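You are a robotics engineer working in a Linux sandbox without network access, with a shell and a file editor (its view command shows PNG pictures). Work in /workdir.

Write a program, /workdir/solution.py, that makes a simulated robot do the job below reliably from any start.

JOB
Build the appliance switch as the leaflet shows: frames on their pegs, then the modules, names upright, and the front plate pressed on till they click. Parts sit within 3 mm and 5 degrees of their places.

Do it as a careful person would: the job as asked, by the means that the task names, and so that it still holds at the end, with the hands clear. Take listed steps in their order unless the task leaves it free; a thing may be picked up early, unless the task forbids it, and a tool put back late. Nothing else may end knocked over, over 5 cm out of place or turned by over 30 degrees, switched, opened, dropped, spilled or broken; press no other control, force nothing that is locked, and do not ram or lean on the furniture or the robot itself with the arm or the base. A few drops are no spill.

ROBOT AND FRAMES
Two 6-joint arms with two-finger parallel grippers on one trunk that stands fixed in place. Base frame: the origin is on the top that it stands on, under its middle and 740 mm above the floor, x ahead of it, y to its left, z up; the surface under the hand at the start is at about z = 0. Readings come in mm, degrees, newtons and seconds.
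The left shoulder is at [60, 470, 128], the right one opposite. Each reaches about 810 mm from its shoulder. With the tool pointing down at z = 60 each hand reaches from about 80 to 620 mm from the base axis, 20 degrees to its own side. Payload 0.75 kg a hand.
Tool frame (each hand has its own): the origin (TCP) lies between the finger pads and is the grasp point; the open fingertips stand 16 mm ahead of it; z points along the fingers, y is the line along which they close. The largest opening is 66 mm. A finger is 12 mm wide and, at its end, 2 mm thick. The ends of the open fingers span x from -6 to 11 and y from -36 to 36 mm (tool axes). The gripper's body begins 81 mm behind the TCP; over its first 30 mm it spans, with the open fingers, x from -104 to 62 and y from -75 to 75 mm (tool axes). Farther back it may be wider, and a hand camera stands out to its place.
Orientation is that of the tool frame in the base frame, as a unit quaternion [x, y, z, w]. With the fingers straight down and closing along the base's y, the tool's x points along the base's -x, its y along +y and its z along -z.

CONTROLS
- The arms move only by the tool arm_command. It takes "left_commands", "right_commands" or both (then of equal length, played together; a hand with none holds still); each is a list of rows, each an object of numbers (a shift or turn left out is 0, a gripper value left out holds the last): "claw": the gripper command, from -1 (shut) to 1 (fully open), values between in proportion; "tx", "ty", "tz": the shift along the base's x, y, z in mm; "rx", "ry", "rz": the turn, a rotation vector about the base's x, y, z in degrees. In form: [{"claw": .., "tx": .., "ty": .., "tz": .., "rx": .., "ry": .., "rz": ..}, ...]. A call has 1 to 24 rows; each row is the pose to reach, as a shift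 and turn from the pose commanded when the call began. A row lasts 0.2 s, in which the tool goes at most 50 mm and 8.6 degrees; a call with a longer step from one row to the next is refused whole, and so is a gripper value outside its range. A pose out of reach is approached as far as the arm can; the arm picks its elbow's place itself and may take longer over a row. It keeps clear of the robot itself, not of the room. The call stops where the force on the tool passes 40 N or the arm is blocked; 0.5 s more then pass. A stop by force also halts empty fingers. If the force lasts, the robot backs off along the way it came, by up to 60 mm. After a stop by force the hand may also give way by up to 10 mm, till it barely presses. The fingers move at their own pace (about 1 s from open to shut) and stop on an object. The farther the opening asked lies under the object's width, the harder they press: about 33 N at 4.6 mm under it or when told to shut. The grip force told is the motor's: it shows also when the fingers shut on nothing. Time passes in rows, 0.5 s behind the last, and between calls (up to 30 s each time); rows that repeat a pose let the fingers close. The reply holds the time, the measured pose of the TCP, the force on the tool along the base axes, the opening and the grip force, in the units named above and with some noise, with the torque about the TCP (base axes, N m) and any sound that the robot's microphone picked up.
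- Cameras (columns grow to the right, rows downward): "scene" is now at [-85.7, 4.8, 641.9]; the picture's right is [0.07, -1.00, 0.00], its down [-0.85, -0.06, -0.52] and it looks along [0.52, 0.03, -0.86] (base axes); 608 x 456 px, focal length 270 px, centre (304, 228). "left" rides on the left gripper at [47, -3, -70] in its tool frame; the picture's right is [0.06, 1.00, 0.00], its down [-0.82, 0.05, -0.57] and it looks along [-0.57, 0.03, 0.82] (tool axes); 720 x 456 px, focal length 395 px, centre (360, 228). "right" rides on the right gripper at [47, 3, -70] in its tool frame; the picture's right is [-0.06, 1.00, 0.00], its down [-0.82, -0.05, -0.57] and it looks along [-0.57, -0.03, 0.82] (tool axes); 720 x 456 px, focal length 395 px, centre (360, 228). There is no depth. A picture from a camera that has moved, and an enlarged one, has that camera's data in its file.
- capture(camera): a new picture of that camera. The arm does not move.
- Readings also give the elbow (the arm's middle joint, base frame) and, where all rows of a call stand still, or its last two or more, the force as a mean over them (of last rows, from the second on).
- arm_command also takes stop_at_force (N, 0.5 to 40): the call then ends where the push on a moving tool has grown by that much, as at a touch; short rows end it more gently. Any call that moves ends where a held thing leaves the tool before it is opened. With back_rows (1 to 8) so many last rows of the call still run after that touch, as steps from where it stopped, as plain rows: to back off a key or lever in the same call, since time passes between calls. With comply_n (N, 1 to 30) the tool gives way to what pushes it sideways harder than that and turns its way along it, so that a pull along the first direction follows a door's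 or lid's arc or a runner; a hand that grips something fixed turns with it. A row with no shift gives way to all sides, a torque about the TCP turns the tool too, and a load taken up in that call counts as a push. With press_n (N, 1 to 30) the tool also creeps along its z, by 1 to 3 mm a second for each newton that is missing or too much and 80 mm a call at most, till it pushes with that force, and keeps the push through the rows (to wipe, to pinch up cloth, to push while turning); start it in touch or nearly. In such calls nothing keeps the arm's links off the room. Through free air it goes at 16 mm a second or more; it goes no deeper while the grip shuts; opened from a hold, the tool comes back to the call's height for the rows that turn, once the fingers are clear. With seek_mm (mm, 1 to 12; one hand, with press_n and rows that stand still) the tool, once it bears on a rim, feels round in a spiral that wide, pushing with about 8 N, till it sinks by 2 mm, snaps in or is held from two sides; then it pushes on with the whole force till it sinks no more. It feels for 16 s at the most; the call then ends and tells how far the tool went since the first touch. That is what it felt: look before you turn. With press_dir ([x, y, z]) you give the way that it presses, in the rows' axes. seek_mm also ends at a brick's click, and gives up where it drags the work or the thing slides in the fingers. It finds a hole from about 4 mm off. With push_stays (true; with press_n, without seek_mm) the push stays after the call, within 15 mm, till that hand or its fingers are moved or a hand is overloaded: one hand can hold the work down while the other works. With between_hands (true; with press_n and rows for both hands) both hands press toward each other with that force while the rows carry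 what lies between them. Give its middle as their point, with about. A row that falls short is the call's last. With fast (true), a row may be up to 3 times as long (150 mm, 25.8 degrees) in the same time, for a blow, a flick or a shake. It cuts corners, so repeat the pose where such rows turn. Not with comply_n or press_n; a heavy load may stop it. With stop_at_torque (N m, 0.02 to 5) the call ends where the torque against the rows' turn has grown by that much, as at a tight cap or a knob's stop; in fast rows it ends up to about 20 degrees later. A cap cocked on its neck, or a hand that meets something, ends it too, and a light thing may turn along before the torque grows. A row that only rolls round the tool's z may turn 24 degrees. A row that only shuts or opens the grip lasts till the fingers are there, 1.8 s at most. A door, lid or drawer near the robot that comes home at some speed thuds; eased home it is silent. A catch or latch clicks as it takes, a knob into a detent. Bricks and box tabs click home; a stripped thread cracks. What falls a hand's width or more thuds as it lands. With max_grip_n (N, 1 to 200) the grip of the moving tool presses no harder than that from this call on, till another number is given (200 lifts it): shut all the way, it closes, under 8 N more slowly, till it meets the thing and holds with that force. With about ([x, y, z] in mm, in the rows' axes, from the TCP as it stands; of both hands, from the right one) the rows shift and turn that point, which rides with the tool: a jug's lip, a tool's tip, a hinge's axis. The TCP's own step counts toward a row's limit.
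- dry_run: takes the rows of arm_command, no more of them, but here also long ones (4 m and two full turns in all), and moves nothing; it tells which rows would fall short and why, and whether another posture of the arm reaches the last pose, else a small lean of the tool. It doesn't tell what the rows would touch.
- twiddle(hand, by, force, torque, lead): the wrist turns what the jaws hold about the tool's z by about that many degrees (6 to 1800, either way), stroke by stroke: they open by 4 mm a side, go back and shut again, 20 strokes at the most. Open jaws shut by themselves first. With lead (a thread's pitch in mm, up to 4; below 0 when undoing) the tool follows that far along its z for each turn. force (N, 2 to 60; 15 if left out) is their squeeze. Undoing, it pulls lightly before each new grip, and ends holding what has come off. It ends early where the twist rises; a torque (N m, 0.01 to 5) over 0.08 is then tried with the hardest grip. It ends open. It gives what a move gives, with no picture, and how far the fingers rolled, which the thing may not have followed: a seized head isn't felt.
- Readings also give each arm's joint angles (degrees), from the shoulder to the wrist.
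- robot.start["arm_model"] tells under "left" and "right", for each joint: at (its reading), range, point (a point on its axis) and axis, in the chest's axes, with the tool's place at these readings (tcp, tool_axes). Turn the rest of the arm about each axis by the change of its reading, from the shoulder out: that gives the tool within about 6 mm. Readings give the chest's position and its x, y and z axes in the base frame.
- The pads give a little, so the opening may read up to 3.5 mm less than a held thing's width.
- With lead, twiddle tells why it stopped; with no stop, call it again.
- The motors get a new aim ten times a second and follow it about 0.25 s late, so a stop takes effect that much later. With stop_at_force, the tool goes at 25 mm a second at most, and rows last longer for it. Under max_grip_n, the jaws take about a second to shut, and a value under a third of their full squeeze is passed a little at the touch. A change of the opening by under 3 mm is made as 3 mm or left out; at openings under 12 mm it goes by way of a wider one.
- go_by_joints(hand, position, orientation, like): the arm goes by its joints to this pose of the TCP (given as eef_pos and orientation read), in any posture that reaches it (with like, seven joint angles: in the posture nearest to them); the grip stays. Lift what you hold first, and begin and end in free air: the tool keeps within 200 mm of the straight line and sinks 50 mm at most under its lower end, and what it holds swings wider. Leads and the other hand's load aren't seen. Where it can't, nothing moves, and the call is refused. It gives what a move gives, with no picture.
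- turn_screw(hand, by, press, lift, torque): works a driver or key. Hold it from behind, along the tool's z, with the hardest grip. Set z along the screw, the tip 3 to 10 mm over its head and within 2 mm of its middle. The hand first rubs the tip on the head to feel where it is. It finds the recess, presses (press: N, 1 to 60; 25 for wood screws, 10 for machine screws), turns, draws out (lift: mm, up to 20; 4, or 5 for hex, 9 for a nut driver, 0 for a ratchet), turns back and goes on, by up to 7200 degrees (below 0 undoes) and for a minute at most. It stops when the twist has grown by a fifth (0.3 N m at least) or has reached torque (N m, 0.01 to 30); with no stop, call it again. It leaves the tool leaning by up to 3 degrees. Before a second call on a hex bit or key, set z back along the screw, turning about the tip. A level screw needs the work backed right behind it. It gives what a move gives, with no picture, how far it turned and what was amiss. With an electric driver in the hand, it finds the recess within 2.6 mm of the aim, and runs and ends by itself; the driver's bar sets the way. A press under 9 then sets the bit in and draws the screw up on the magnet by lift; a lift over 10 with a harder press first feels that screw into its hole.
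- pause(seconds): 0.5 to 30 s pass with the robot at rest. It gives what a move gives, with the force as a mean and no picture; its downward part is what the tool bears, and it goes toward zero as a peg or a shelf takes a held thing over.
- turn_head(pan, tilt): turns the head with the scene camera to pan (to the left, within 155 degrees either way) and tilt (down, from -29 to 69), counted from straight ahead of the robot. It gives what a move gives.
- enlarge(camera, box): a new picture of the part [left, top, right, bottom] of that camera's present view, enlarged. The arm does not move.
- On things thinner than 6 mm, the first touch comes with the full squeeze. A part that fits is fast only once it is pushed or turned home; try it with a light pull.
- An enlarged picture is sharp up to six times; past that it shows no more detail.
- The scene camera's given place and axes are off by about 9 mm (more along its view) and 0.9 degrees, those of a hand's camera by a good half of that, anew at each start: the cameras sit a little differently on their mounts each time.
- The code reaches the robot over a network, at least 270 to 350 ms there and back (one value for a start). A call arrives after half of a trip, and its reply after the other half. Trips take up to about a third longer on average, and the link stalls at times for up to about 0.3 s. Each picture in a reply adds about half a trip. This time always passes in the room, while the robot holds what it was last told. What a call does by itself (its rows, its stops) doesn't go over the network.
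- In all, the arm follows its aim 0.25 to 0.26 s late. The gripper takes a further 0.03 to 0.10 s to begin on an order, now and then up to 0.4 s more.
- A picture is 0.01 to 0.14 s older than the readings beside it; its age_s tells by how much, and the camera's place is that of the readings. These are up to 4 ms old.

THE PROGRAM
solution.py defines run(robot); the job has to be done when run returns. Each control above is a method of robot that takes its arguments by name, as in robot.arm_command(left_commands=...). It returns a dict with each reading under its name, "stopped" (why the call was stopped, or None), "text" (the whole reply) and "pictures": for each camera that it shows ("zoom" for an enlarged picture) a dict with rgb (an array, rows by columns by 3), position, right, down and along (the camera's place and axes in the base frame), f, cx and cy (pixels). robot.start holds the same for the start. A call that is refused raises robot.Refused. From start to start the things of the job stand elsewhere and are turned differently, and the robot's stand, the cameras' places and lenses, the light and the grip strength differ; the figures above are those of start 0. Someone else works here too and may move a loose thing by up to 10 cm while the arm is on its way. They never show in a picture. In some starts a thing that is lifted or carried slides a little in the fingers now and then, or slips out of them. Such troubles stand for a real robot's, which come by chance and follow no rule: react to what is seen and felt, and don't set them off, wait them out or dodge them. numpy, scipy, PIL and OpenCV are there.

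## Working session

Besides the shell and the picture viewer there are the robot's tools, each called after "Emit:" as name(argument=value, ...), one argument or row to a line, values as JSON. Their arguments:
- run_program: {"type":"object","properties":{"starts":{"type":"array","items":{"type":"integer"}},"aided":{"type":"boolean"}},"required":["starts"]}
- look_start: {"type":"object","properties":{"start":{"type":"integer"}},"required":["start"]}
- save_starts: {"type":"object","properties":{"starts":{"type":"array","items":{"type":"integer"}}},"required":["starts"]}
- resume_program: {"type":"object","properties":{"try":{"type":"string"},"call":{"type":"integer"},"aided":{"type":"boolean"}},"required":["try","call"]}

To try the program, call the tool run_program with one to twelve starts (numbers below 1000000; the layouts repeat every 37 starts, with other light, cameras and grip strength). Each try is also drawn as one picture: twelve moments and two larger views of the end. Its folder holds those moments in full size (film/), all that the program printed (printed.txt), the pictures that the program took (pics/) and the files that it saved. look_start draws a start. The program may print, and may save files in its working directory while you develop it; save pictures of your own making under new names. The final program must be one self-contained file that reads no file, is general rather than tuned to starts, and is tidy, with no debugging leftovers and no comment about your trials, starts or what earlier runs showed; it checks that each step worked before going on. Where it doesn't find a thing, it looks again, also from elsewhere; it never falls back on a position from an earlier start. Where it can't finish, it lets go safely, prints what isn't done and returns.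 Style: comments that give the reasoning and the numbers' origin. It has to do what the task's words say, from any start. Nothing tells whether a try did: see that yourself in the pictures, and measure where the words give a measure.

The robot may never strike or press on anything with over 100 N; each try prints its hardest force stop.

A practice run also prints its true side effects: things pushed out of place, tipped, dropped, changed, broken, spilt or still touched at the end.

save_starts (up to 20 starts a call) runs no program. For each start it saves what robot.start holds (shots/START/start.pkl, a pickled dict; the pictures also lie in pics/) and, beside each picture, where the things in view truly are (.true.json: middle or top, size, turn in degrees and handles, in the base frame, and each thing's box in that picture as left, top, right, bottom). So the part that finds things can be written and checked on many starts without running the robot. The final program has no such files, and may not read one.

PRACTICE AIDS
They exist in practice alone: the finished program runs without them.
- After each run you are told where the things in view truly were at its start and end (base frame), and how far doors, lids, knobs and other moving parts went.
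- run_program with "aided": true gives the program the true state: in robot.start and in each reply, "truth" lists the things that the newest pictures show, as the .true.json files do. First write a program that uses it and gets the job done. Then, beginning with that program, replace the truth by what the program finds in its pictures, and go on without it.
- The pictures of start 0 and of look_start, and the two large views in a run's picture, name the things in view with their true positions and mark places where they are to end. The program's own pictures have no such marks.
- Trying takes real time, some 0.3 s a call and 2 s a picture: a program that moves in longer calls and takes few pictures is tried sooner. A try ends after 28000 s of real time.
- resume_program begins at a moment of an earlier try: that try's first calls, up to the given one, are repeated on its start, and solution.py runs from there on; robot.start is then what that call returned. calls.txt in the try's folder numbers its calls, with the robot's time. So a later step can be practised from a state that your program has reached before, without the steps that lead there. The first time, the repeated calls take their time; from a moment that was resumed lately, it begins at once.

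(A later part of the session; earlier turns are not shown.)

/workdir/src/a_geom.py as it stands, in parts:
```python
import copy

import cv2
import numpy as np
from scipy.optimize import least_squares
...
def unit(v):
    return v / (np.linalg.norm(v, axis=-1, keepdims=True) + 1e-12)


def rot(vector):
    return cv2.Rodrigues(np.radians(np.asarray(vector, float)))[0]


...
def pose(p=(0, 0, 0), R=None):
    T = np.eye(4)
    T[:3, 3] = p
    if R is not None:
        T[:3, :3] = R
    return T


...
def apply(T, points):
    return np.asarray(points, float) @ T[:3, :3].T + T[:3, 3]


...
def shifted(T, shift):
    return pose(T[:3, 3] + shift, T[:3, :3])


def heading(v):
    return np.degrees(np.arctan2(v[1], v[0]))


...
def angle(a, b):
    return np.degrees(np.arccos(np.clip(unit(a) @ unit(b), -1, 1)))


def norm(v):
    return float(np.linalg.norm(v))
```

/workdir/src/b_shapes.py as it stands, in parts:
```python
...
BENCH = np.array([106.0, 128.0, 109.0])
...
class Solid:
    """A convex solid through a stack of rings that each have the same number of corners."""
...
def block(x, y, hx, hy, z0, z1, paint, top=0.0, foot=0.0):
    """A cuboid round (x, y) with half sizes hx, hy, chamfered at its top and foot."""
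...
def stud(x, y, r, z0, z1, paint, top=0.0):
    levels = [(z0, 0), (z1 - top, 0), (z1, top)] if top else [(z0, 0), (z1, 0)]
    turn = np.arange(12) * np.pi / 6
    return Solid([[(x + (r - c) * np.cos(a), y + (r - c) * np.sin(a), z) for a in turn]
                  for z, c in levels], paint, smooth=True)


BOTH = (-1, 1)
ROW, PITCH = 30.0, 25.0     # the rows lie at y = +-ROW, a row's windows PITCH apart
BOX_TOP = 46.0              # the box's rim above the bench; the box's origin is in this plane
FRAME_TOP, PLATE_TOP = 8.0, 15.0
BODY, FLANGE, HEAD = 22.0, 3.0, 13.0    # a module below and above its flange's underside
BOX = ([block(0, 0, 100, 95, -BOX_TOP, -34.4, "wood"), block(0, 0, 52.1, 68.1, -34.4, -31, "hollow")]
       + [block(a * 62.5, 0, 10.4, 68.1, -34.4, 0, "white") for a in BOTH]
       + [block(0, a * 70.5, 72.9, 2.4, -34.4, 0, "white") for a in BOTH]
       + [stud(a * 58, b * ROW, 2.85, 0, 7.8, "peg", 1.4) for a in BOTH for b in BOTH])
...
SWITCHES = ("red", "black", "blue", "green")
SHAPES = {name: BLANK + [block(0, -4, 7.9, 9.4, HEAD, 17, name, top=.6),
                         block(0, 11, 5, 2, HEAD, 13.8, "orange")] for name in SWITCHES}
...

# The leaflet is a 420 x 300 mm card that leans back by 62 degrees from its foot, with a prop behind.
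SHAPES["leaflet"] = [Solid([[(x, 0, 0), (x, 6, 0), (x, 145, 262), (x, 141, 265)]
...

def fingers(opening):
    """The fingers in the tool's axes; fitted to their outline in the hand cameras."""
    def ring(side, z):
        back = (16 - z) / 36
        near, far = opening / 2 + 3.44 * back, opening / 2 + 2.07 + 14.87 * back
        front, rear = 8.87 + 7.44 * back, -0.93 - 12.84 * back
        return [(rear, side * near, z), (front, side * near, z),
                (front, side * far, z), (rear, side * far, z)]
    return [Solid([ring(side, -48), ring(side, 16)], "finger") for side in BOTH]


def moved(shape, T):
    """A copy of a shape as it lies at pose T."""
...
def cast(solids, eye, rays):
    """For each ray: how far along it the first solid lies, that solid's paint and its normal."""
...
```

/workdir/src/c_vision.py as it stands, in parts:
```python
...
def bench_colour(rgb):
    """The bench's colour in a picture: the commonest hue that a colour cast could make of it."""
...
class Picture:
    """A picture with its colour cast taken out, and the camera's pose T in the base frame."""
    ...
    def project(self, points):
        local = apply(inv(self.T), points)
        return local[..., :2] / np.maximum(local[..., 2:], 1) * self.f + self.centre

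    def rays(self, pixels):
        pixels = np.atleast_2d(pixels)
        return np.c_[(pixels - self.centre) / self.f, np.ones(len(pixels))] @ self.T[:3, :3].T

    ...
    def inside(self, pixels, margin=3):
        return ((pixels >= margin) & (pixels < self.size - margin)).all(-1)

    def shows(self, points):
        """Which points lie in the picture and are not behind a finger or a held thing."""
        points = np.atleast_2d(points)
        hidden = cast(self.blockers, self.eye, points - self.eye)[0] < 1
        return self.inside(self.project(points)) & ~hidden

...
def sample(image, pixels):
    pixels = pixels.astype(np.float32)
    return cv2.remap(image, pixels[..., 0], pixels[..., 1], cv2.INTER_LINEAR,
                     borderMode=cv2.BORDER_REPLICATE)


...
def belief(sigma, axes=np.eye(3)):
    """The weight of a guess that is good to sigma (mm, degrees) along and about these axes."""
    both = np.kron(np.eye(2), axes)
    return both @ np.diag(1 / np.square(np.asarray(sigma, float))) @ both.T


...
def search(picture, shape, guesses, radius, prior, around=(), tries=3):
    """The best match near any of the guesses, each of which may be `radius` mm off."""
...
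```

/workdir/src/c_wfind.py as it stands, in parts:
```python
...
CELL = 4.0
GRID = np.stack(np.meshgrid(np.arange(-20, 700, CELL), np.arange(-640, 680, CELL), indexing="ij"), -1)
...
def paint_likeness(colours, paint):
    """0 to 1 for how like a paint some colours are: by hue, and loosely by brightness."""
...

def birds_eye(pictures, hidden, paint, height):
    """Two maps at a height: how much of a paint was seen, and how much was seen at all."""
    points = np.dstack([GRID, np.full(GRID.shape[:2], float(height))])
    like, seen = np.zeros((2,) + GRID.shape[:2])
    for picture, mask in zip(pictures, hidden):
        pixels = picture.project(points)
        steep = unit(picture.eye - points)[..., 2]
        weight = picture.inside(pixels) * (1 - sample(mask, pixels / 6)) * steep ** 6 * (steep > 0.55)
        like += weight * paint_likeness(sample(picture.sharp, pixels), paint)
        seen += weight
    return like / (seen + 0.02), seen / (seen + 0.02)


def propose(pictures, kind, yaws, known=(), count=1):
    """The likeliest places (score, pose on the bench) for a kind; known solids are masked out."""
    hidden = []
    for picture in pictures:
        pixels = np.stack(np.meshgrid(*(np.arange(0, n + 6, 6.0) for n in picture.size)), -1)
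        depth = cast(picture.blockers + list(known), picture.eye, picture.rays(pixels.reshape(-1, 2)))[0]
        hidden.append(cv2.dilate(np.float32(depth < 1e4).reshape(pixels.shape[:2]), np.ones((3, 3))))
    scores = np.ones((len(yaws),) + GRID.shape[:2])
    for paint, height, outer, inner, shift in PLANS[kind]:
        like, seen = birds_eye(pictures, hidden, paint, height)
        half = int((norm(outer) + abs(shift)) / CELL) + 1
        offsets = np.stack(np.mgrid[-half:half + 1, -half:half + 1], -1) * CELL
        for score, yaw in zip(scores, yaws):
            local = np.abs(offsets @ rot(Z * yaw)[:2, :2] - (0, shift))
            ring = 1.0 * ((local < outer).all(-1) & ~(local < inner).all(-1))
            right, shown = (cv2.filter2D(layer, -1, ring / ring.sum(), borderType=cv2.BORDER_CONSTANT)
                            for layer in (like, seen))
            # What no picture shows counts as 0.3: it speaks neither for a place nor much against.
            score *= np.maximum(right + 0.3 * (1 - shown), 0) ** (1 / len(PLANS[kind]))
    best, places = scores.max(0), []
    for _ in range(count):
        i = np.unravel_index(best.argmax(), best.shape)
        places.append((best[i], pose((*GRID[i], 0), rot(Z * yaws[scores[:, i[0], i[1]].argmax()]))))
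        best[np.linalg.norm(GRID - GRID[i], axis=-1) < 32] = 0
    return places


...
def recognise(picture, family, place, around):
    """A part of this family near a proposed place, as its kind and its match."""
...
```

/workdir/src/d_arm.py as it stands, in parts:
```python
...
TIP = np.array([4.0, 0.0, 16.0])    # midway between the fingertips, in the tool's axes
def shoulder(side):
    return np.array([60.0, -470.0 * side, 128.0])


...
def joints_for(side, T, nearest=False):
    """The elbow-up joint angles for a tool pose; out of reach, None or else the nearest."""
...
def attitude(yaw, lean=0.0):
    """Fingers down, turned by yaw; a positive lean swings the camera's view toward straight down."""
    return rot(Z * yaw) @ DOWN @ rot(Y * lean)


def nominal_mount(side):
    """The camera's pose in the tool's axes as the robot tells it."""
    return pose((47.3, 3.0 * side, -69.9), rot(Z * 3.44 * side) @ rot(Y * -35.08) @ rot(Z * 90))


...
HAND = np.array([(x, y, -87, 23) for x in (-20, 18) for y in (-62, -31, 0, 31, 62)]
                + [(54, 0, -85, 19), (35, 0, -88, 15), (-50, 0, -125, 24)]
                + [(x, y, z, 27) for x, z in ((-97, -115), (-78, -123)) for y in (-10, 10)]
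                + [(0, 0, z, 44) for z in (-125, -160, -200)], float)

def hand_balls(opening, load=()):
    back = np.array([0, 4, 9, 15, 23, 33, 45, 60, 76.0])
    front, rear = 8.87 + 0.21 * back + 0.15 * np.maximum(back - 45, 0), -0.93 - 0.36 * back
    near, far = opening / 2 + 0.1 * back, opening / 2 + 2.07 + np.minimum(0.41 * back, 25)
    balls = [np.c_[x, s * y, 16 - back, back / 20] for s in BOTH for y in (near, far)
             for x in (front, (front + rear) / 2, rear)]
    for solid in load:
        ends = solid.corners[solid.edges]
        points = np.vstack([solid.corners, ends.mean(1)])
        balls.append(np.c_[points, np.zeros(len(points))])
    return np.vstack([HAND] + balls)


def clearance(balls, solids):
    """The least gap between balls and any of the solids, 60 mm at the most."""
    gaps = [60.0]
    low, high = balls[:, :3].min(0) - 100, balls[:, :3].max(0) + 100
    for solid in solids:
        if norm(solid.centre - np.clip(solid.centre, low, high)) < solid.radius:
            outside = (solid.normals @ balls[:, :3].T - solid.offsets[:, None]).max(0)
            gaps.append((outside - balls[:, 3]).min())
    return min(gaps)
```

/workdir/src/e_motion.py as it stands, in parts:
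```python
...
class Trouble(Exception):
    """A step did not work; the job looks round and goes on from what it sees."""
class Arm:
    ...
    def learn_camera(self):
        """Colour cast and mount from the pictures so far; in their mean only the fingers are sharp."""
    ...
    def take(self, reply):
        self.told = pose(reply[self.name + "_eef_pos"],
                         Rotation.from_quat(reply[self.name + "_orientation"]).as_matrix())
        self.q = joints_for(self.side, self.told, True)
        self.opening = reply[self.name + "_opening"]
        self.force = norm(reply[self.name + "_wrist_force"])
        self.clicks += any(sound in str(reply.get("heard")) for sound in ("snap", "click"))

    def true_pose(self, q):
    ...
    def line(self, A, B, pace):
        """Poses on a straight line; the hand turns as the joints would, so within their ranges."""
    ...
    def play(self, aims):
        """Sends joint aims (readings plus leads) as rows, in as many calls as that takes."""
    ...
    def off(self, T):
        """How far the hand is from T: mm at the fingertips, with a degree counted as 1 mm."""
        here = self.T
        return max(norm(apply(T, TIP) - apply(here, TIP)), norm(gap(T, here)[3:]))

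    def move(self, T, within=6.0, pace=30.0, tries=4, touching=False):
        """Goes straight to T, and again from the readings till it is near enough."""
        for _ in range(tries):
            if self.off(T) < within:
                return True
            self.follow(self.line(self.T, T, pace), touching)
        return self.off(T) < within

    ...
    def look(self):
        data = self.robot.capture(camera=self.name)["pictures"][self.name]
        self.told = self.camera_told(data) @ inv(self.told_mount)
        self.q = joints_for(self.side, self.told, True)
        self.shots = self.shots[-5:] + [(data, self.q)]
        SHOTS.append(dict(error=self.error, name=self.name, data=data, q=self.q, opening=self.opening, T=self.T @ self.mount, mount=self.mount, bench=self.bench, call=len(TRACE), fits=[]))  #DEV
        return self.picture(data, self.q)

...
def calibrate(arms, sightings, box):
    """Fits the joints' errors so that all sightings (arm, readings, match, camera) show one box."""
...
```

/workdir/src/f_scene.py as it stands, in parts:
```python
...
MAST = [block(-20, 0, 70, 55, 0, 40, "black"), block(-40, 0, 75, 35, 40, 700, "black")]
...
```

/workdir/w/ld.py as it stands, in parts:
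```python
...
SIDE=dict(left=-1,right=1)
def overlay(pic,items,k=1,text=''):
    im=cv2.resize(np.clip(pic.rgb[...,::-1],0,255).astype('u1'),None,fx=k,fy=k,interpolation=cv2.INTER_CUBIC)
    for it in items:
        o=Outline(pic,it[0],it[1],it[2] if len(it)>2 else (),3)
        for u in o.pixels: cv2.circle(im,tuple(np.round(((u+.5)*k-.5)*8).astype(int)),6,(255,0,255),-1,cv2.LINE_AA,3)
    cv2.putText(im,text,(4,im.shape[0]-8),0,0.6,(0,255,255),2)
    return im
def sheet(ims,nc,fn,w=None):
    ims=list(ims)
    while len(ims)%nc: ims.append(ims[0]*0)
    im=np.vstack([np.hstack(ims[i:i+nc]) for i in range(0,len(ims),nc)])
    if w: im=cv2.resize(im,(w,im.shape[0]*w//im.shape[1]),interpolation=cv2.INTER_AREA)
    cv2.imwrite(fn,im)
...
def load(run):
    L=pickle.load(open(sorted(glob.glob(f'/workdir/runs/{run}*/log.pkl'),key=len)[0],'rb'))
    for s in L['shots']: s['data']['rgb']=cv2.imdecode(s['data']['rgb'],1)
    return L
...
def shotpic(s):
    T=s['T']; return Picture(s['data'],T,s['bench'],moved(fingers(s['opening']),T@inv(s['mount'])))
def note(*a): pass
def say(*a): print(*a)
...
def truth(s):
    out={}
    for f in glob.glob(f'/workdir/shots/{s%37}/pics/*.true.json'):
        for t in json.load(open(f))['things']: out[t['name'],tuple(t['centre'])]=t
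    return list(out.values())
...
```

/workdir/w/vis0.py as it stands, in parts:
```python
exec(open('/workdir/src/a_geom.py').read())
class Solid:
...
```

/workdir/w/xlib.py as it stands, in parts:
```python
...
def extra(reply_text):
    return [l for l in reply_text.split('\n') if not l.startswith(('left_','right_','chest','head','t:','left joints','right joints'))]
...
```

```bash
cd /workdir; cat > w/t18.py <<'E'
exec(open('/workdir/w/ld.py').read())
ys={'fuse':[],'sw':[],'fusel':[],'swl':[]}
for s in range(37):
    for t in truth(s):
        if 'module' in t['name']: ys[('fuse' if 'fuse' in t['name'] else 'sw')+('l' if t['tilt']>5 else '')].append(int(t['yaw']))
for k,v in ys.items(): print(k,sorted(v))
L=load('013_start5'); S=L['shots'][-12:]; ps=[shotpic(s) for s in S]
leaf=propose(ps,'leaflet',np.arange(-120,-59,2),moved(BOX,L['box']))[0][1]
sheet([overlay(ps[i],[(SHAPES['leaflet'],leaf),(BOX,L['box'])],1,str(i)) for i in (0,1,3,7,8,9)],2,'w/a.png')
d=pickle.load(open('shots/5/start.pkl','rb'))['pictures']['scene']
T=pose(d['position'],Rotation.from_matrix(np.c_[d['right'],d['down'],d['along']]).as_matrix()); p=Picture(d,T,BENCH)
base=[stud(60,470*s,75,0,170,'black') for s in BOTH]+[stud(60,470*s,110,0,25,'black') for s in BOTH]
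cv2.imwrite('w/b.png',overlay(p,[(SHAPES['leaflet'],leaf),(BOX,L['box']),(base,pose()),(MAST[:1],pose())],2))
E
python3 w/t18.py
```

```text
fuse [-130, -130, -126, -126, -126, -126, -125, -125, -123, -122, -121, -120, -120, -120, -118, -115, -115, -115, -114, -112, -111, -111, -111, -111, -110, -110, -109, -108, -108, -108, -108, -106, -106, -105, -104, -103, -101, -100, -100, -100, -100, -99, -97, -96, -96, -95, -95, -95, -94, -94, -93, -93, -93, -92, -92, -91, -91, -89, -89, -89, -88, -87, -87, -85, -83, -83, -83, -83, -82, -82, -80, -80, -80, -79, -79, -78, -78, -78, -78, -76, -75, -75, -75, -74, -72, -71, -71, -68, -68, -67, -67, -63, -63, -63, -63, -62, -62, -62, -62, -61, -61, -58, -55, -54, -54, -54, -52, -48]
sw [-129, -127, -124, -123, -121, -118, -116, -116, -116, -114, -113, -112, -110, -110, -109, -109, -108, -107, -107, -106, -106, -106, -105, -105, -104, -104, -104, -103, -102, -102, -102, -99, -98, -98, -97, -97, -96, -96, -95, -92, -92, -92, -92, -92, -92, -92, -92, -91, -90, -90, -90, -90, -90, -89, -89, -89, -88, -88, -87, -87, -87, -86, -85, -84, -84, -84, -84, -84, -83, -83, -83, -82, -82, -82, -82, -82, -81, -81, -81, -80, -80, -80, -79, -79, -79, -78, -78, -78, -77, -77, -76, -75, -75, -75, -74, -73, -73, -72, -71, -68, -68, -62, -62, -62, -61, -61, -60, -60, -57, -56, -52, -51, -48]
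fusel [-174, -171, -156, -151, -133, -133, -98, -89, -87, -74, -72, -11, -8, 3, 4, 8, 9, 11, 15, 17, 34, 56, 67, 77, 78, 81, 84, 87, 93, 97, 99, 105, 109, 117, 122, 143, 160, 177]
swl [-173, -157, -152, -130, -106, -106, -106, -101, -85, -78, -77, -66, -52, -49, -40, -36, -32, -3, 9, 19, 19, 21, 38, 41, 54, 63, 65, 66, 70, 71, 74, 103, 112, 148, 171]
```

View /workdir/w/a.png

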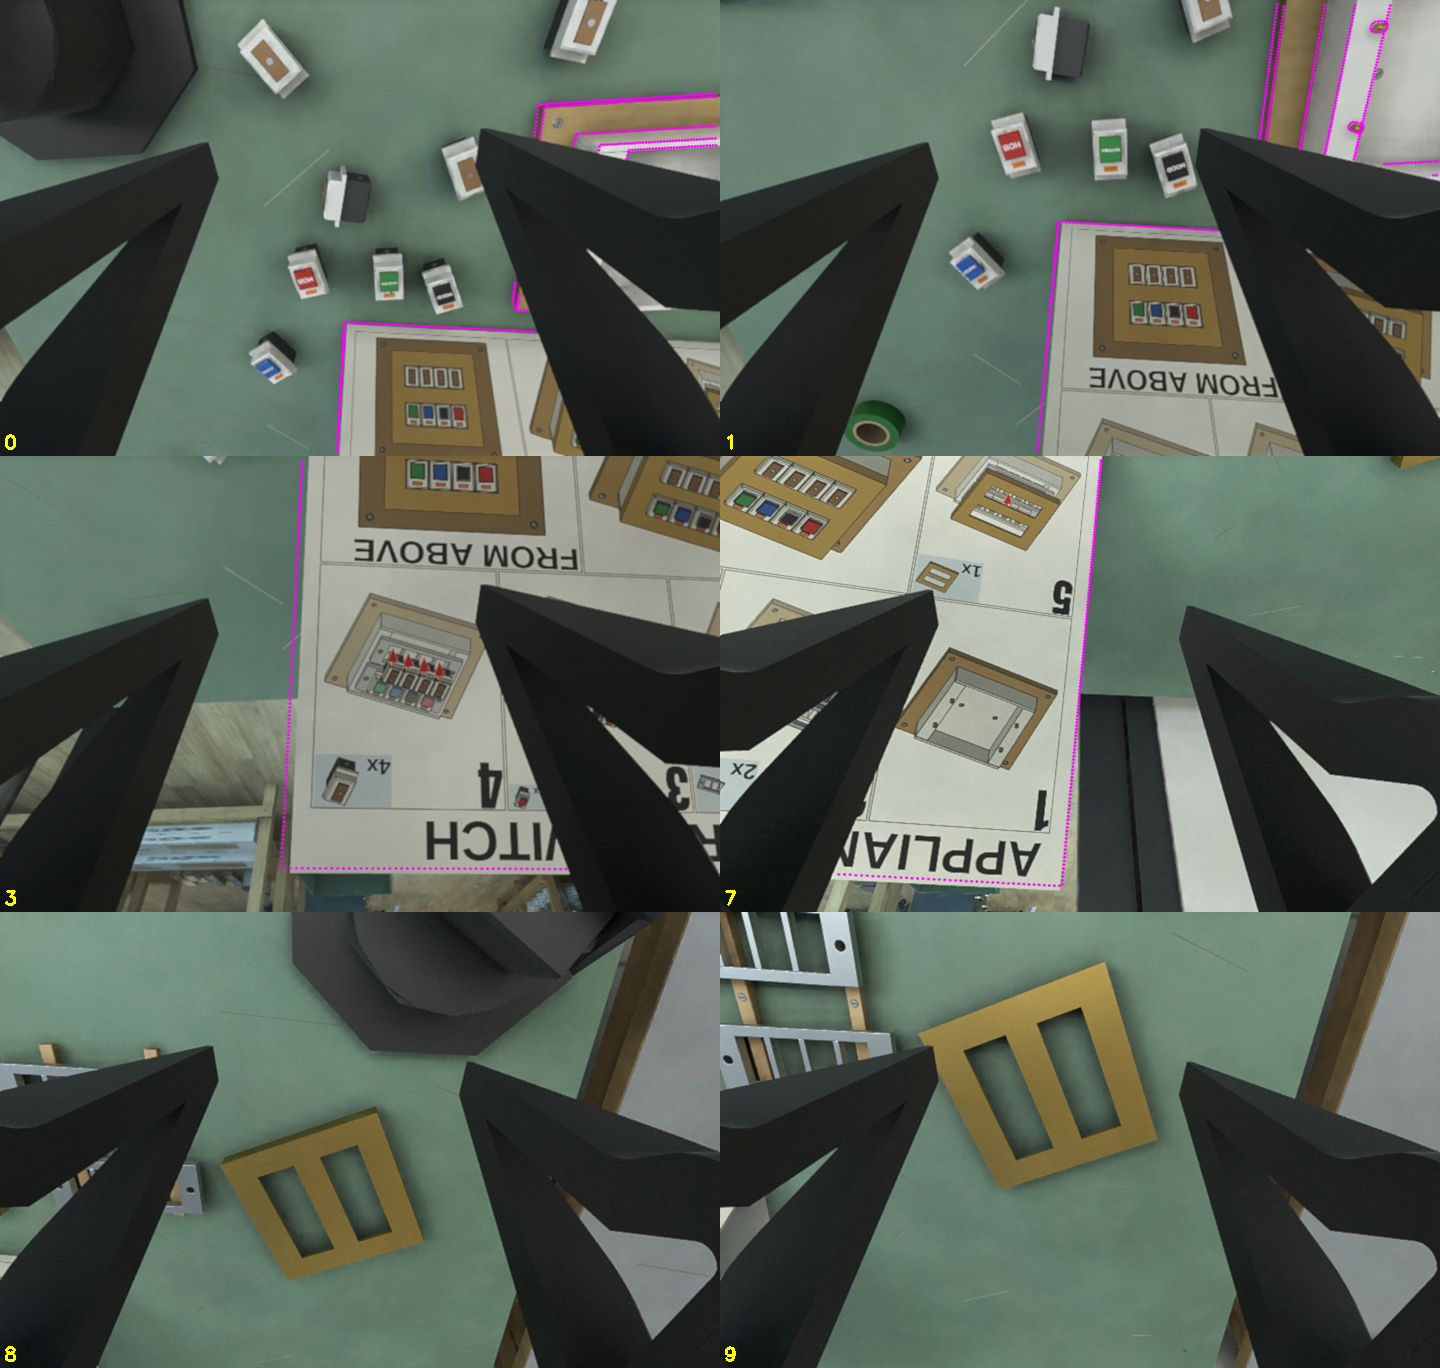

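View /workdir/w/b.png

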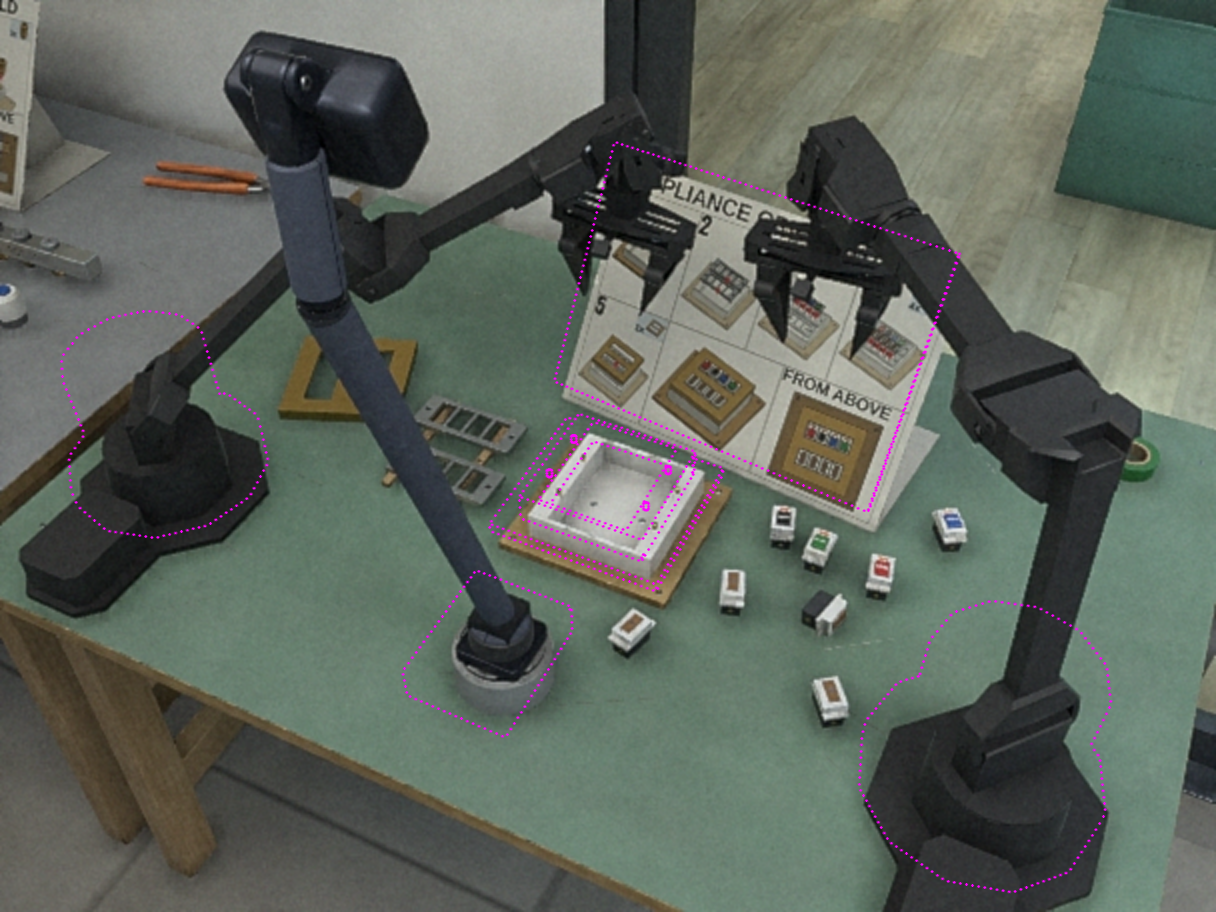

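```bash
cd /workdir; python3 - <<'E'
import re
s=open('src/b_shapes.py').read()
old=s[s.index("# The leaflet is a 420"):s.index("def fingers(")]
new='''# The leaflet is a 420 x 300 mm card that leans back by 62 degrees from its foot; with the prop
# behind it, it is 195 mm deep.
LEAFLET = [Solid([[(x, -4, 0), (x, 200, 0), (x, 150, 268), (x, 137, 268)]
                  for x in (-215, 215)], "white")]


'''
s=s.replace(old,new); open('src/b_shapes.py','w').write(s)
s=open('src/e_motion.py').read()
s=s.replace('''        self.clicks += any(sound in str(reply.get("heard")) for sound in ("snap", "click"))
''','''        self.clicks += bool(re.search(r"heard:.*(snap|click)", reply.get("text", "")))
''')
open('src/e_motion.py','w').write(s)
s=open('src/a_geom.py').read()
s=s.replace("import copy\n","import copy\nimport re\nfrom collections import namedtuple\n"); open('src/a_geom.py','w').write(s)
s=open('src/c_wfind.py').read()
old=s[s.index("def birds_eye("):s.index("    scores = np.ones((len(yaws),)")]
new='''def mask(picture, solids):
    """Where fingers or these solids cover a picture, at a sixth of its size."""
    pixels = np.stack(np.meshgrid(*(np.arange(0, n + 6, 6.0) for n in picture.size)), -1)
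    depth = cast(picture.blockers + solids, picture.eye, picture.rays(pixels.reshape(-1, 2)))[0]
    return cv2.dilate(np.float32(depth < 1e4).reshape(pixels.shape[:2]), np.ones((3, 3)))


def birds_eye(pictures, masks, paint, height):
    """Two maps at a height: how much of a paint was seen, and how much was seen at all."""
    points = np.dstack([GRID, np.full(GRID.shape[:2], float(height))])
    like, seen = np.zeros((2,) + GRID.shape[:2])
    for picture, covered in zip(pictures, masks):
        pixels = picture.project(points)
        steep = unit(picture.eye - points)[..., 2]
        weight = picture.inside(pixels) * (1 - sample(covered, pixels / 6)) * steep ** 6 * (steep > 0.55)
        like += weight * paint_likeness(sample(picture.sharp, pixels), paint)
        seen += weight
    return like / (seen + 0.02), seen / (seen + 0.02)


def propose(pictures, kind, yaws, known, count=1):
    """The likeliest places (score, pose on the bench) for a kind; known solids are masked out."""
    masks = [mask(picture, known) for picture in pictures]
'''
s=s.replace(old,new).replace("birds_eye(pictures, hidden, paint, height)","birds_eye(pictures, masks, paint, height)")
open('src/c_wfind.py','w').write(s)
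E
cat > src/f_scene.py <<'E'


# ---------------------------------------------------------------------------------------------
# The scene: where the box, the leaflet and the parts are, and ways round them.
# ---------------------------------------------------------------------------------------------

# The head's mast and the two arms' feet, as the scene camera shows them.
ROBOT = ([stud(-10, 0, 52, 0, 70, "black"), block(-40, 0, 65, 30, 70, 700, "black")]
         + [stud(60, 470 * side, r, 0, z, "black") for side in BOTH for r, z in ((112, 22), (62, 150))])
TABLE = [block(300, 0, 900, 900, -50, 0, "bench")]

# Bench points (x, y) to look at and the hand's lean for each. A view shows a strip 600 mm wide and
# 130 mm deep in front of the fingers, and the hand stays short of and above the leaflet.
SURVEY = [(x, y, lean) for y in (-250, 130, 420)
          for x, lean in ((110, 10), (230, 10), (350, 0), (470, -15))]
# Each further survey looks from elsewhere: its views are shifted (mm) and turned (degrees).
ELSEWHERE = ((0, 0, 0), (-50, -110, 12), (25, 90, -12))
# For each family: the turns of its plan view to try, how many places, and its half sizes.
HUNTS = {"plate": (np.arange(0, 90, 7.5), 3, (70, 70, 15)),
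         "frame": (np.arange(0, 180, 10), 6, (66, 26, 10)),
         "module": ([0], 24, (25, 25, 25))}
SURE = 0.62     # true parts show over 0.7 of their outline, look-alikes under 0.6


class Part:
    """A loose part at pose T. Its kind is "module" as long as its face hasn't been seen."""

    def __init__(self, kind, T):
        self.kind, self.T = kind, T
        self.family = kind if kind in ("frame", "plate") else "module"
        self.failed = []        # the holds that went wrong with it where it lies
        self.moves = 0          # how often it has been set down again

    @property
    def solids(self):
        return moved(SHAPES[self.kind], self.T)

    @property
    def upright(self):
        return angle(self.T[:3, 2], Z) < 30


class Slot:
    """A part's place in the box's axes. `local` follows the part within its play."""

    def __init__(self, name, kind, place, frame=None):
        self.name, self.kind, self.frame = name, kind, frame
        self.nominal = self.local = pose(place)
        self.filled = self.home = False

    @property
    def solids(self):
        return moved(SHAPES[self.kind], self.local) if self.filled else []


def leaflet_steps():
    """The frames, the switches in the far row, the fuses in the near row, then the plate."""
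    far, near = Slot("far frame", "frame", Y * ROW), Slot("near frame", "frame", -Y * ROW)
    windows = [(PITCH * (i - 1.5), 0, FRAME_TOP) for i in range(4)]
    return ([far, near]
            + [Slot(kind + " switch", kind, Y * ROW + at, far) for kind, at in zip(SWITCHES, windows)]
            + [Slot("fuse %d" % (i + 1), "fuse", at - Y * ROW, near) for i, at in enumerate(windows)]
            + [Slot("front plate", "plate", (0, 0, 0))])


class Scene:
    def __init__(self, robot):
        self.arms = self.left, self.right = Arm(robot, "left"), Arm(robot, "right")
        self.slots = leaflet_steps()
        self.box, self.leaflet, self.bare = None, None, None
        self.loose = []

    def assembly(self, but=None):
        """The box and what is on it, in the box's axes."""
        return BOX + [solid for slot in self.slots if slot is not but for solid in slot.solids]

    def fixed(self):
        return ROBOT + ([] if self.leaflet is None else moved(LEAFLET, self.leaflet))

    def things(self, but=None):
        """All that the fingers must not touch, the bench aside."""
        solids = self.fixed() + ([] if self.box is None else moved(self.assembly(), self.box))
        return solids + [solid for part in self.loose if part is not but for solid in part.solids]

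    def travel(self, arm, T, load=(), within=4.0):
        """Goes to T by the lowest way that is clear; `load` is a held shape in the tool's axes."""
        hand, solids, A = hand_balls(arm.opening, load), self.things() + TABLE, arm.T
        ends = [(P[:3, 3], clearance(arm.balls(P, hand), solids) - 2) for P in (A, T)]

        def raised(P, height, pull):
            out = (P[:3, 3] - shoulder(arm.side)) * (1, 1, 0)
            return shifted(P, Z * (height - P[2, 3]) - unit(out) * np.clip(norm(out) - 250, 0, pull))

        def lack(way):
            # The hand trails by up to 10 mm; near its ends a way can be no clearer than they are.
            worst = 0
            for P in (P for a, b in zip([A] + way, way) for P in arm.line(a, b, 20)):
                need = min([18] + [room + 0.3 * norm(P[:3, 3] - end) for end, room in ends])
                worst = max(worst, need - clearance(arm.balls(P, hand), solids),
                            10 * (joints_for(arm.side, P) is None))
                if worst >= least:
                    break
            return worst

        best, least = [T], np.inf
        ways = [[T]] + [[raised(P, max(A[2, 3], T[2, 3]) + rise, pull) for P in (A, T)] + [T]
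                        for rise in (0, 25, 55, 100, 160) for pull in (0, 70, 150)]
        for way in ways:
            if lack(way) < least:
                best, least = way, lack(way)
            if least == 0:
                break
        if least > 0: say("  travel lacks", round(least, 1))  #DEV
        if least > 14:
            raise Trouble("there is no clear way for the %s arm" % arm.name)
        for P in best[:-1]:
            arm.move(P, 8, tries=1)
        if not arm.move(T, within) and arm.off(T) > 8:
            raise Trouble("the %s arm does not get there" % arm.name)

    def park(self, arm):
        T = pose((230, -430 * arm.side, 230), attitude(0))
        if arm.off(T) > 20:
            self.travel(arm, T, within=10)

    def use(self, arm):
        """Gets the other arm out of the way."""
        self.park(self.left if arm is self.right else self.right)
        return arm

    def look_at(self, arm, target, distance, R, up=10.0):
        self.travel(self.use(arm), arm.view(target, distance, R, up), within=6)
        return arm.look()

    @staticmethod
    def sight_box(picture):
        T = shifted(propose([picture], "box", np.arange(-130, -49, 8), [])[0][1], Z * BOX_TOP)
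        guesses = [T @ pose(R=rot(Z * turn)) for turn in (-6, 0, 6)]
        match = search(picture, BOX, guesses, 20, belief((20, 20, 15, 5, 5, 5)))
        note("box", BOX, match)  #DEV
        return match if match.score > 0.55 and match.points > 150 else None

    def find_box(self):
        """Finds the box, then looks at it from several sides to learn each arm's errors."""
        for x, y in ((280, 20), (200, 100), (360, 100), (200, -80), (360, -80)):
            match = self.sight_box(self.look_at(self.left, (x, y, 0), 330, attitude(0), 15))
            if match:
                break
        else:
            raise Trouble("the box was not found")
        centre, sightings = match.T, []
        for arm in self.arms:
            seen = []
            for distance, yaw, lean in ((230, 10, -5), (200, 70, -15), (220, 130, -12),
                                        (260, 40, 0), (230, 100, -5), (200, -10, -10)):
                R = attitude(yaw * arm.side, lean)
                if arm.strain(arm.view(centre[:3, 3], distance, R)) == np.inf:
                    continue
                picture = self.look_at(arm, centre[:3, 3], distance, R)
                match = self.sight_box(picture)
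                if match:
                    seen.append((arm, arm.q, match, picture.T))
                if len(seen) == 3:
                    break
            if not seen:
                raise Trouble("the %s camera does not make out the box" % arm.name)
            arm.learn_camera()
            sightings += seen
        self.box, worst = calibrate(self.arms, sightings, centre)
        say("box", self.box[:3, 3], heading(self.box[:3, 0]), "n", len(sightings), "worst", worst, self.left.error, self.right.error)  #DEV

    def survey(self, turn=0):
        """Looks over the whole bench and lists the loose parts anew."""
        dx, dy, yaw = ELSEWHERE[turn % len(ELSEWHERE)]
        pictures = []
        for x, y, lean in SURVEY:
            arm = self.right if y < 0 else self.left
            view = (x + dx, y + dy, 0), 320 / np.cos(np.radians(15 - lean)), attitude(yaw, lean), 20
            if arm.strain(arm.view(*view)) < np.inf:
                pictures.append(self.look_at(arm, *view))
        self.detect(pictures)

    def detect(self, pictures):
        self.loose = []
        if self.leaflet is None:
            score, place = propose(pictures, "leaflet", np.arange(-130, -49, 2), self.things())[0]
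            say("leaflet", score, place[:2, 3], heading(place[:3, 0]))  #DEV
            if score < 0.6:
                raise Trouble("the leaflet was not found")
            self.leaflet = place
        for family, (yaws, count, size) in HUNTS.items():
            for score, place in propose(pictures, family, yaws, self.things(), count):
                taken = any(norm((part.T - place)[:2, 3]) < 22 for part in self.loose)
                if score < 0.4 or taken:
                    continue
                corners = apply(place, np.mgrid[-1:2, -1:2, 1:2].reshape(3, -1).T * size)
                views = sorted(pictures, reverse=True, key=lambda picture: (
                    picture.shows(corners).mean() + 0.5 * unit(picture.eye - place[:3, 3])[2]))
                for picture in views[:1 + (score > 0.6)]:
                    kind, match = recognise(picture, family, place, self.things())
                    twin = any(norm((part.T - match.T)[:3, 3]) < 20 for part in self.loose)
                    if match.score > SURE and match.points > 25 and not twin:
                        self.loose.append(Part(kind, match.T))
                        say("  found", kind, match.T[:3, 3], round(heading(match.T[:3, 0])), round(angle(match.T[:3, 2], Z)), round(score, 2), round(match.score, 2))  #DEV
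                        break
        # Bench that shows bare, or is covered by no more than a part, is a place to set things down.
        like = birds_eye(pictures, [mask(picture, []) for picture in pictures], "bench", 0)[0]
        for part in self.loose:
            like[np.linalg.norm(GRID - part.T[:2, 3], axis=-1) < 45] = part.family == "module"
        self.bare = cv2.distanceTransform(np.uint8(cv2.blur(like, (3, 3)) > 0.4), cv2.DIST_L2, 3) * CELL
E
cat > src/g_plan.py <<'E'


# ---------------------------------------------------------------------------------------------
# Choosing how to hold a part. The hand leans to reach far places and to keep off the leaflet. A
# part that lies on its side, or that no one hold gets to its slot, is first set down elsewhere.
# ---------------------------------------------------------------------------------------------

# The fingers' turn from the part's y; their tips' height on it; its width there; the openings to
# come with and to leave with.
Grip = namedtuple("Grip", "turn height width wide loose")
# These leave the fingertips just clear of what the part is fitted on.
FITTING = {"frame": Grip(0, 1.8, 52, 66, 56), "plate": Grip(0, 9.5, 24.8, 50, 29.5),
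           "module": Grip(0, 4.5, 34, 50, 42)}
# On the bench a module is held deeper: by its flange's ends or, where those are hemmed in, its sides.
SHIFTING = {"frame": [FITTING["frame"]], "plate": [FITTING["plate"]],
            "module": [Grip(0, -6.5, 45, 62, 58), Grip(90, -4, 24.2, 44, 38), FITTING["module"]]}
# A part's origin above the bench that it stands on.
STANDING = {"frame": 0.0, "plate": 0.0, "module": BODY}
BACK = pose((0, 0, -45))    # from here the hand's camera sees the whole of what it is about to take


class Hold:
    """One way to hold a part; `tool` is the tool's pose in the part's axes."""

    def __init__(self, arm, grip, flip, lean):
        self.arm, self.grip, self.flip, self.lean = arm, grip, flip, lean
        R = attitude(grip.turn + flip, lean)
        # Leaning lowers a corner of each fingertip, so the tips go up by as much.
        self.tool = pose(Z * (grip.height + 7 * abs(np.sin(np.radians(lean)))) - R @ TIP, R)

    def resembles(self, other):
        return ((self.arm, self.grip, self.flip) == (other.arm, other.grip, other.flip)
                and abs(self.lean - other.lean) < 12)

    def strain(self, T):
        """The arm's strain with the part at T and on the way there, and a price on leaning."""
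        tool = T @ self.tool
        slant = angle(tool[:3, 2], -Z)
        if slant > 50:
            return np.inf
        return max(self.arm.strain(tool), self.arm.strain(tool @ BACK) / 2) + (slant / 28) ** 2

    def cramp(self, T, opening, things, support):
        """A price on a lack of room. The fingertips are meant to come close to `support`."""
        hand, rooms = hand_balls(opening), []
        for tool in (T @ self.tool, T @ self.tool @ BACK):
            balls = self.arm.balls(tool, hand)
            rooms += [clearance(balls, things), clearance(balls[balls[:, 3] > 1.5], support)]
        return (max(12 - min(rooms), 0) / 4) ** 2 + max(2 - min(rooms), 0) * 10


def all_holds(arms, grips):
    return [Hold(arm, grip, flip, lean) for arm in arms for grip in grips for flip in (0, 180)
            for lean in range(-48, 49, 6)]


def cheapest(options, extra, count=1):
    """The best of (cost, ...) options once a slow extra cost, never negative, is added."""
    best = []
    for option in sorted(options, key=lambda option: option[0]):
        if option[0] >= (best[-1][0] if len(best) == count else 60):
            break
        best = sorted(best + [(option[0] + extra(*option[1:]),) + option[1:]],
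                      key=lambda option: option[0])[:count]
    return [option for option in best if option[0] < 60]


def turns(kind):
    """The turns about its z that leave a part the same."""
    return [pose(R=rot(Z * turn)) for turn in ((0,) if kind in SWITCHES else (0, 180))]


class Planner(Scene):
    def pick_cost(self, hold, part, things):
        again = sum(hold.resembles(other) for other in part.failed)
        return 4 * again + hold.cramp(part.T, hold.grip.wide, things, TABLE)

    def fitting_holds(self, kind, T, grip):
        """Holds for a part at T on the box, as (cost, hold, T as it may be turned)."""
        things = self.fixed()
        support = moved(self.assembly(), self.box)
        options = [(2 * hold.strain(T @ turn), hold, T @ turn)
                   for hold in all_holds(self.arms, [grip]) for turn in turns(kind)]
        return cheapest(options, lambda hold, goal: hold.cramp(goal, grip.wide, things, support), 40)

    def plan_fitting(self, part, slot):
        """(cost, hold, goal) for taking a part straight to its slot, or None."""
        things = self.things(part)
        options = [(cost + hold.strain(part.T), hold, goal) for cost, hold, goal
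                   in self.fitting_holds(slot.kind, self.box @ slot.nominal, FITTING[part.family])]
        best = cheapest(options, lambda hold, goal: self.pick_cost(hold, part, things))
        return best[0] if best and part.upright else None

    def plan_shifting(self, part, slot, hold=None):
        """(cost, hold, place) for standing a part where it can well be taken to its slot from."""
        things, grips = self.things(part), SHIFTING[part.family]
        firsts = [(0, hold)] if hold else cheapest(
            [(hold.strain(part.T) + 2 * grips.index(hold.grip), hold)
             for hold in all_holds(self.arms, grips)],
            lambda hold: self.pick_cost(hold, part, things), 8)
        seconds = self.fitting_holds(slot.kind, self.box @ slot.nominal, FITTING[part.family])
        seconds = [(cost, hold) for cost, hold, _ in seconds[:10]]
        free = (self.bare > (32 if part.family == "module" else 80))[::8, ::8]
        options = []
        for spot in GRID[::8, ::8][free]:
            way = norm(spot - part.T[:2, 3]) + norm(spot - self.box[:2, 3]) / 2
            if not 80 < spot[0] < 440 or way > norm((part.T - self.box)[:2, 3]) + 160:
                continue
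            for yaw in range(0, 360, 20):
                place = pose((*spot, STANDING[part.family]), rot(Z * yaw))
                first = min(((cost + hold.strain(place), hold) for cost, hold in firsts),
                            key=lambda option: option[0], default=(np.inf, None))
                if first[0] < 60:
                    second = min(((cost + hold.strain(place), hold) for cost, hold in seconds),
                                 key=lambda option: option[0], default=(np.inf, None))
                    options.append((first[0] + second[0] + way / 300, first[1], place, second[1]))

        def cramp(first, place, second):
            body = load_balls(moved(SHAPES[part.kind], place))
            return (max(25 - clearance(body, things), 0) / 3) ** 2 + sum(
                hold.cramp(place, hold.grip.wide, things, TABLE) for hold in (first, second))
        best = cheapest(options, cramp)
        return best[0][:3] if best else None
E
python3 - <<'E'
s=open('/workdir/src/d_arm.py').read()
old=s[s.index("def hand_balls("):s.index("def clearance(")]
new='''def load_balls(solids):
    """Corners and the edges' middles, as balls without a radius."""
    points = [np.vstack([solid.corners, solid.corners[solid.edges].mean(1)]) for solid in solids]
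    return np.pad(np.vstack([np.zeros((0, 3))] + points), ((0, 0), (0, 1)))


def hand_balls(opening, load=()):
    back = np.array([0, 4, 9, 15, 23, 33, 45, 60, 76.0])
    front, rear = 8.87 + 0.21 * back + 0.15 * np.maximum(back - 45, 0), -0.93 - 0.36 * back
    near, far = opening / 2 + 0.1 * back, opening / 2 + 2.07 + np.minimum(0.41 * back, 25)
    balls = [np.c_[x, s * y, 16 - back, back / 20] for s in BOTH for y in (near, far)
             for x in (front, (front + rear) / 2, rear)]
    return np.vstack([HAND, load_balls(load)] + balls)


'''
open('/workdir/src/d_arm.py','w').write(s.replace(old,new))
E
cat > w/t19.py <<'E'
exec(open('/workdir/w/ld.py').read())
def fake(st):
    S=Planner.__new__(Planner); S.arms=[]
    for n in('left','right'):
        a=Arm.__new__(Arm); a.name,a.side,a.error,a.opening=n,SIDE[n],np.zeros(12),66; a.mount=nominal_mount(a.side); S.arms.append(a)
    S.left,S.right=S.arms; S.slots=leaflet_steps(); S.loose=[]
    return S
for st in eval(sys.argv[1]):
    L=load(f'013_start{st}'); sh=L['shots'][-12:]
    for h in('left','right'):
        b=np.median([bench_colour(s['data']['rgb']) for s in L['shots'] if s['name']==h],0)
        for s in sh:
            if s['name']==h: s['bench']=b
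    S=fake(st); S.box=L['box']; S.leaflet=None; t0=time.time(); print('START',st,S.box[:2,3])
    S.detect([shotpic(s) for s in sh]); print('detect',time.time()-t0)
    for p in S.loose:
        slot=[s for s in S.slots if s.kind==(p.kind if p.kind!='module' else 'blue')][0]
        t0=time.time(); a=S.plan_fitting(p,slot); t1=time.time(); b=S.plan_shifting(p,slot) if p.family=='module' else None
        print(p.kind,p.T[:2,3],'direct',a and (round(a[0],1),a[1].arm.name,a[1].flip,a[1].lean),'shift',b and (round(b[0],1),b[1].arm.name,b[1].grip.width,b[1].flip,b[1].lean,b[2][:2,3],round(heading(b[2][:3,0]))),round(t1-t0,1),round(time.time()-t1,1))
E
python3 w/t19.py "[1,5]"
```

```text
START 1 [291.29  39.51]
leaflet 0.8985981017337114 [460. -28.] -92.0
  found plate [332.03 489.08  -0.27] 97 0 0.93 0.75
  found frame [137.2  191.02  -0.54] 89 1 0.82 0.86
  found frame [429.17 265.9    0.53] 98 0 0.75 0.91
  found frame [425.7  290.72   0.6 ] 98 0 0.55 0.62
  found module [ 330.12 -314.31   16.31] 148 84 0.77 0.8
  found fuse [ 213.97 -246.13   26.85] 97 0 0.75 0.92
  found module [ 178.89 -332.82   14.68] 22 83 0.72 0.94
  found module [ 399.79 -238.84   26.47] 92 1 0.72 0.82
  found module [116.35 -26.62  12.75] -57 84 0.68 0.77
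  found green [409.14 -98.83  21.64] -104 1 0.65 0.77
  found module [ 323.39 -114.18   11.97] 94 83 0.64 0.89
  found module [ 166.08 -122.31   25.31] 70 1 0.62 0.91
  found module [131.09 137.04  20.5 ] 88 2 0.47 0.77
detect 19.046759366989136
plate [332.03 489.08] direct (np.float64(0.0), 'left', 180, 0) shift None 0.1 0.0
frame [137.2  191.02] direct (np.float64(0.0), 'left', 0, 0) shift None 0.1 0.0
frame [429.17 265.9 ] direct (np.float64(1.6), 'left', 0, 0) shift None 0.2 0.0
frame [425.7  290.72] direct (np.float64(1.6), 'left', 0, 0) shift None 0.2 0.0
module [ 330.12 -314.31] direct None shift (np.float64(9.3), 'right', 45, 180, 48, array([ 332., -320.]), 180) 0.1 13.7
fuse [ 213.97 -246.13] direct (np.float64(0.6), 'right', 0, 12) shift (np.float64(1.3), 'right', 45, 180, 0, array([140.,  64.]), 60) 0.1 6.6
module [ 178.89 -332.82] direct None shift (np.float64(10.3), 'right', 45, 0, -48, array([ 140., -288.]), -60) 0.1 5.0
module [ 399.79 -238.84] direct (np.float64(0.2), 'right', 0, 6) shift (np.float64(0.7), 'right', 45, 0, 0, array([ 396., -224.]), -160) 0.1 6.0
module [116.35 -26.62] direct None shift (np.float64(10.4), 'right', 45, 180, 48, array([ 172., -192.]), -80) 0.1 4.9
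green [409.14 -98.83] direct (np.float64(0.1), 'right', 0, 0) shift (np.float64(0.6), 'right', 45, 0, 0, array([ 396., -128.]), 140) 0.1 2.5
module [ 323.39 -114.18] direct None shift (np.float64(7.8), 'right', 45, 0, -48, array([ 300., -192.]), -100) 0.1 2.4
module [ 166.08 -122.31] direct (np.float64(0.2), 'right', 0, 6) shift (np.float64(0.6), 'right', 45, 0, 0, array([ 172., -128.]), 80) 0.1 4.1
module [131.09 137.04] direct (np.float64(0.0), 'left', 180, 0) shift (np.float64(1.2), 'left', 45, 180, 6, array([140.,  64.]), 100) 0.1 2.1
START 5 [229.51 -10.08]
leaflet 0.9127687313419842 [364. -68.] -96.00000000000001
  found plate [297.88 398.25   0.89] 23 0 0.88 0.73
  found frame [199.46 198.     7.68] 90 1 0.84 0.89
  found frame [284.07 216.08   5.85] 91 2 0.84 0.83
  found frame [199.5  173.14   6.54] 90 2 0.56 0.62
  found module [ 198.63 -268.71   15.1 ] -94 82 0.68 0.84
  found fuse [  92.3  -307.06   26.04] 126 2 0.65 0.84
  found blue [ 366.26 -346.92   24.77] -56 1 0.64 0.77
  found black [ 286.5  -184.47   26.13] -73 1 0.64 0.84
  found fuse [ 177.28 -170.46   23.1 ] 110 1 0.63 0.85
  found red [ 266.45 -300.15   26.7 ] -78 1 0.61 0.82
  found fuse [  80.32 -101.84   25.56] 77 1 0.61 0.87
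  found green [ 272.49 -231.46   27.77] -89 1 0.61 0.89
detect 17.34100341796875
plate [297.88 398.25] direct (np.float64(0.0), 'left', 0, 0) shift None 0.1 0.0
frame [199.46 198.  ] direct (np.float64(1.7), 'left', 180, 0) shift None 0.2 0.0
frame [284.07 216.08] direct (np.float64(0.0), 'left', 180, 0) shift None 0.1 0.0
frame [199.5  173.14] direct (np.float64(1.7), 'left', 180, 0) shift None 0.2 0.0
module [ 198.63 -268.71] direct None shift (np.float64(13.0), 'right', 34, 180, 48, array([ 172., -288.]), 0) 0.1 9.0
fuse [  92.3  -307.06] direct (np.float64(0.0), 'right', 0, 0) shift (np.float64(0.6), 'right', 45, 0, 0, array([ 108., -288.]), -140) 0.1 4.0
blue [ 366.26 -346.92] direct (np.float64(1.4), 'right', 0, 18) shift (np.float64(1.8), 'right', 45, 0, 18, array([ 364., -384.]), -20) 0.1 6.0
black [ 286.5  -184.47] direct (np.float64(0.0), 'right', 0, 0) shift (np.float64(0.4), 'right', 45, 180, 0, array([ 268., -160.]), -140) 0.1 2.8
fuse [ 177.28 -170.46] direct (np.float64(0.0), 'right', 180, 0) shift (np.float64(0.3), 'right', 45, 180, 0, array([ 172., -160.]), 0) 0.1 2.4
red [ 266.45 -300.15] direct (np.float64(0.0), 'right', 0, 0) shift (np.float64(0.6), 'right', 45, 180, 0, array([ 268., -320.]), 0) 0.1 5.0
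fuse [  80.32 -101.84] direct (np.float64(0.0), 'right', 0, 0) shift (np.float64(0.5), 'right', 45, 0, 0, array([ 108., -160.]), 0) 0.1 1.7
green [ 272.49 -231.46] direct (np.float64(0.0), 'right', 180, 0) shift (np.float64(0.9), 'right', 45, 180, 0, array([ 108., -192.]), -140) 0.1 9.1
```

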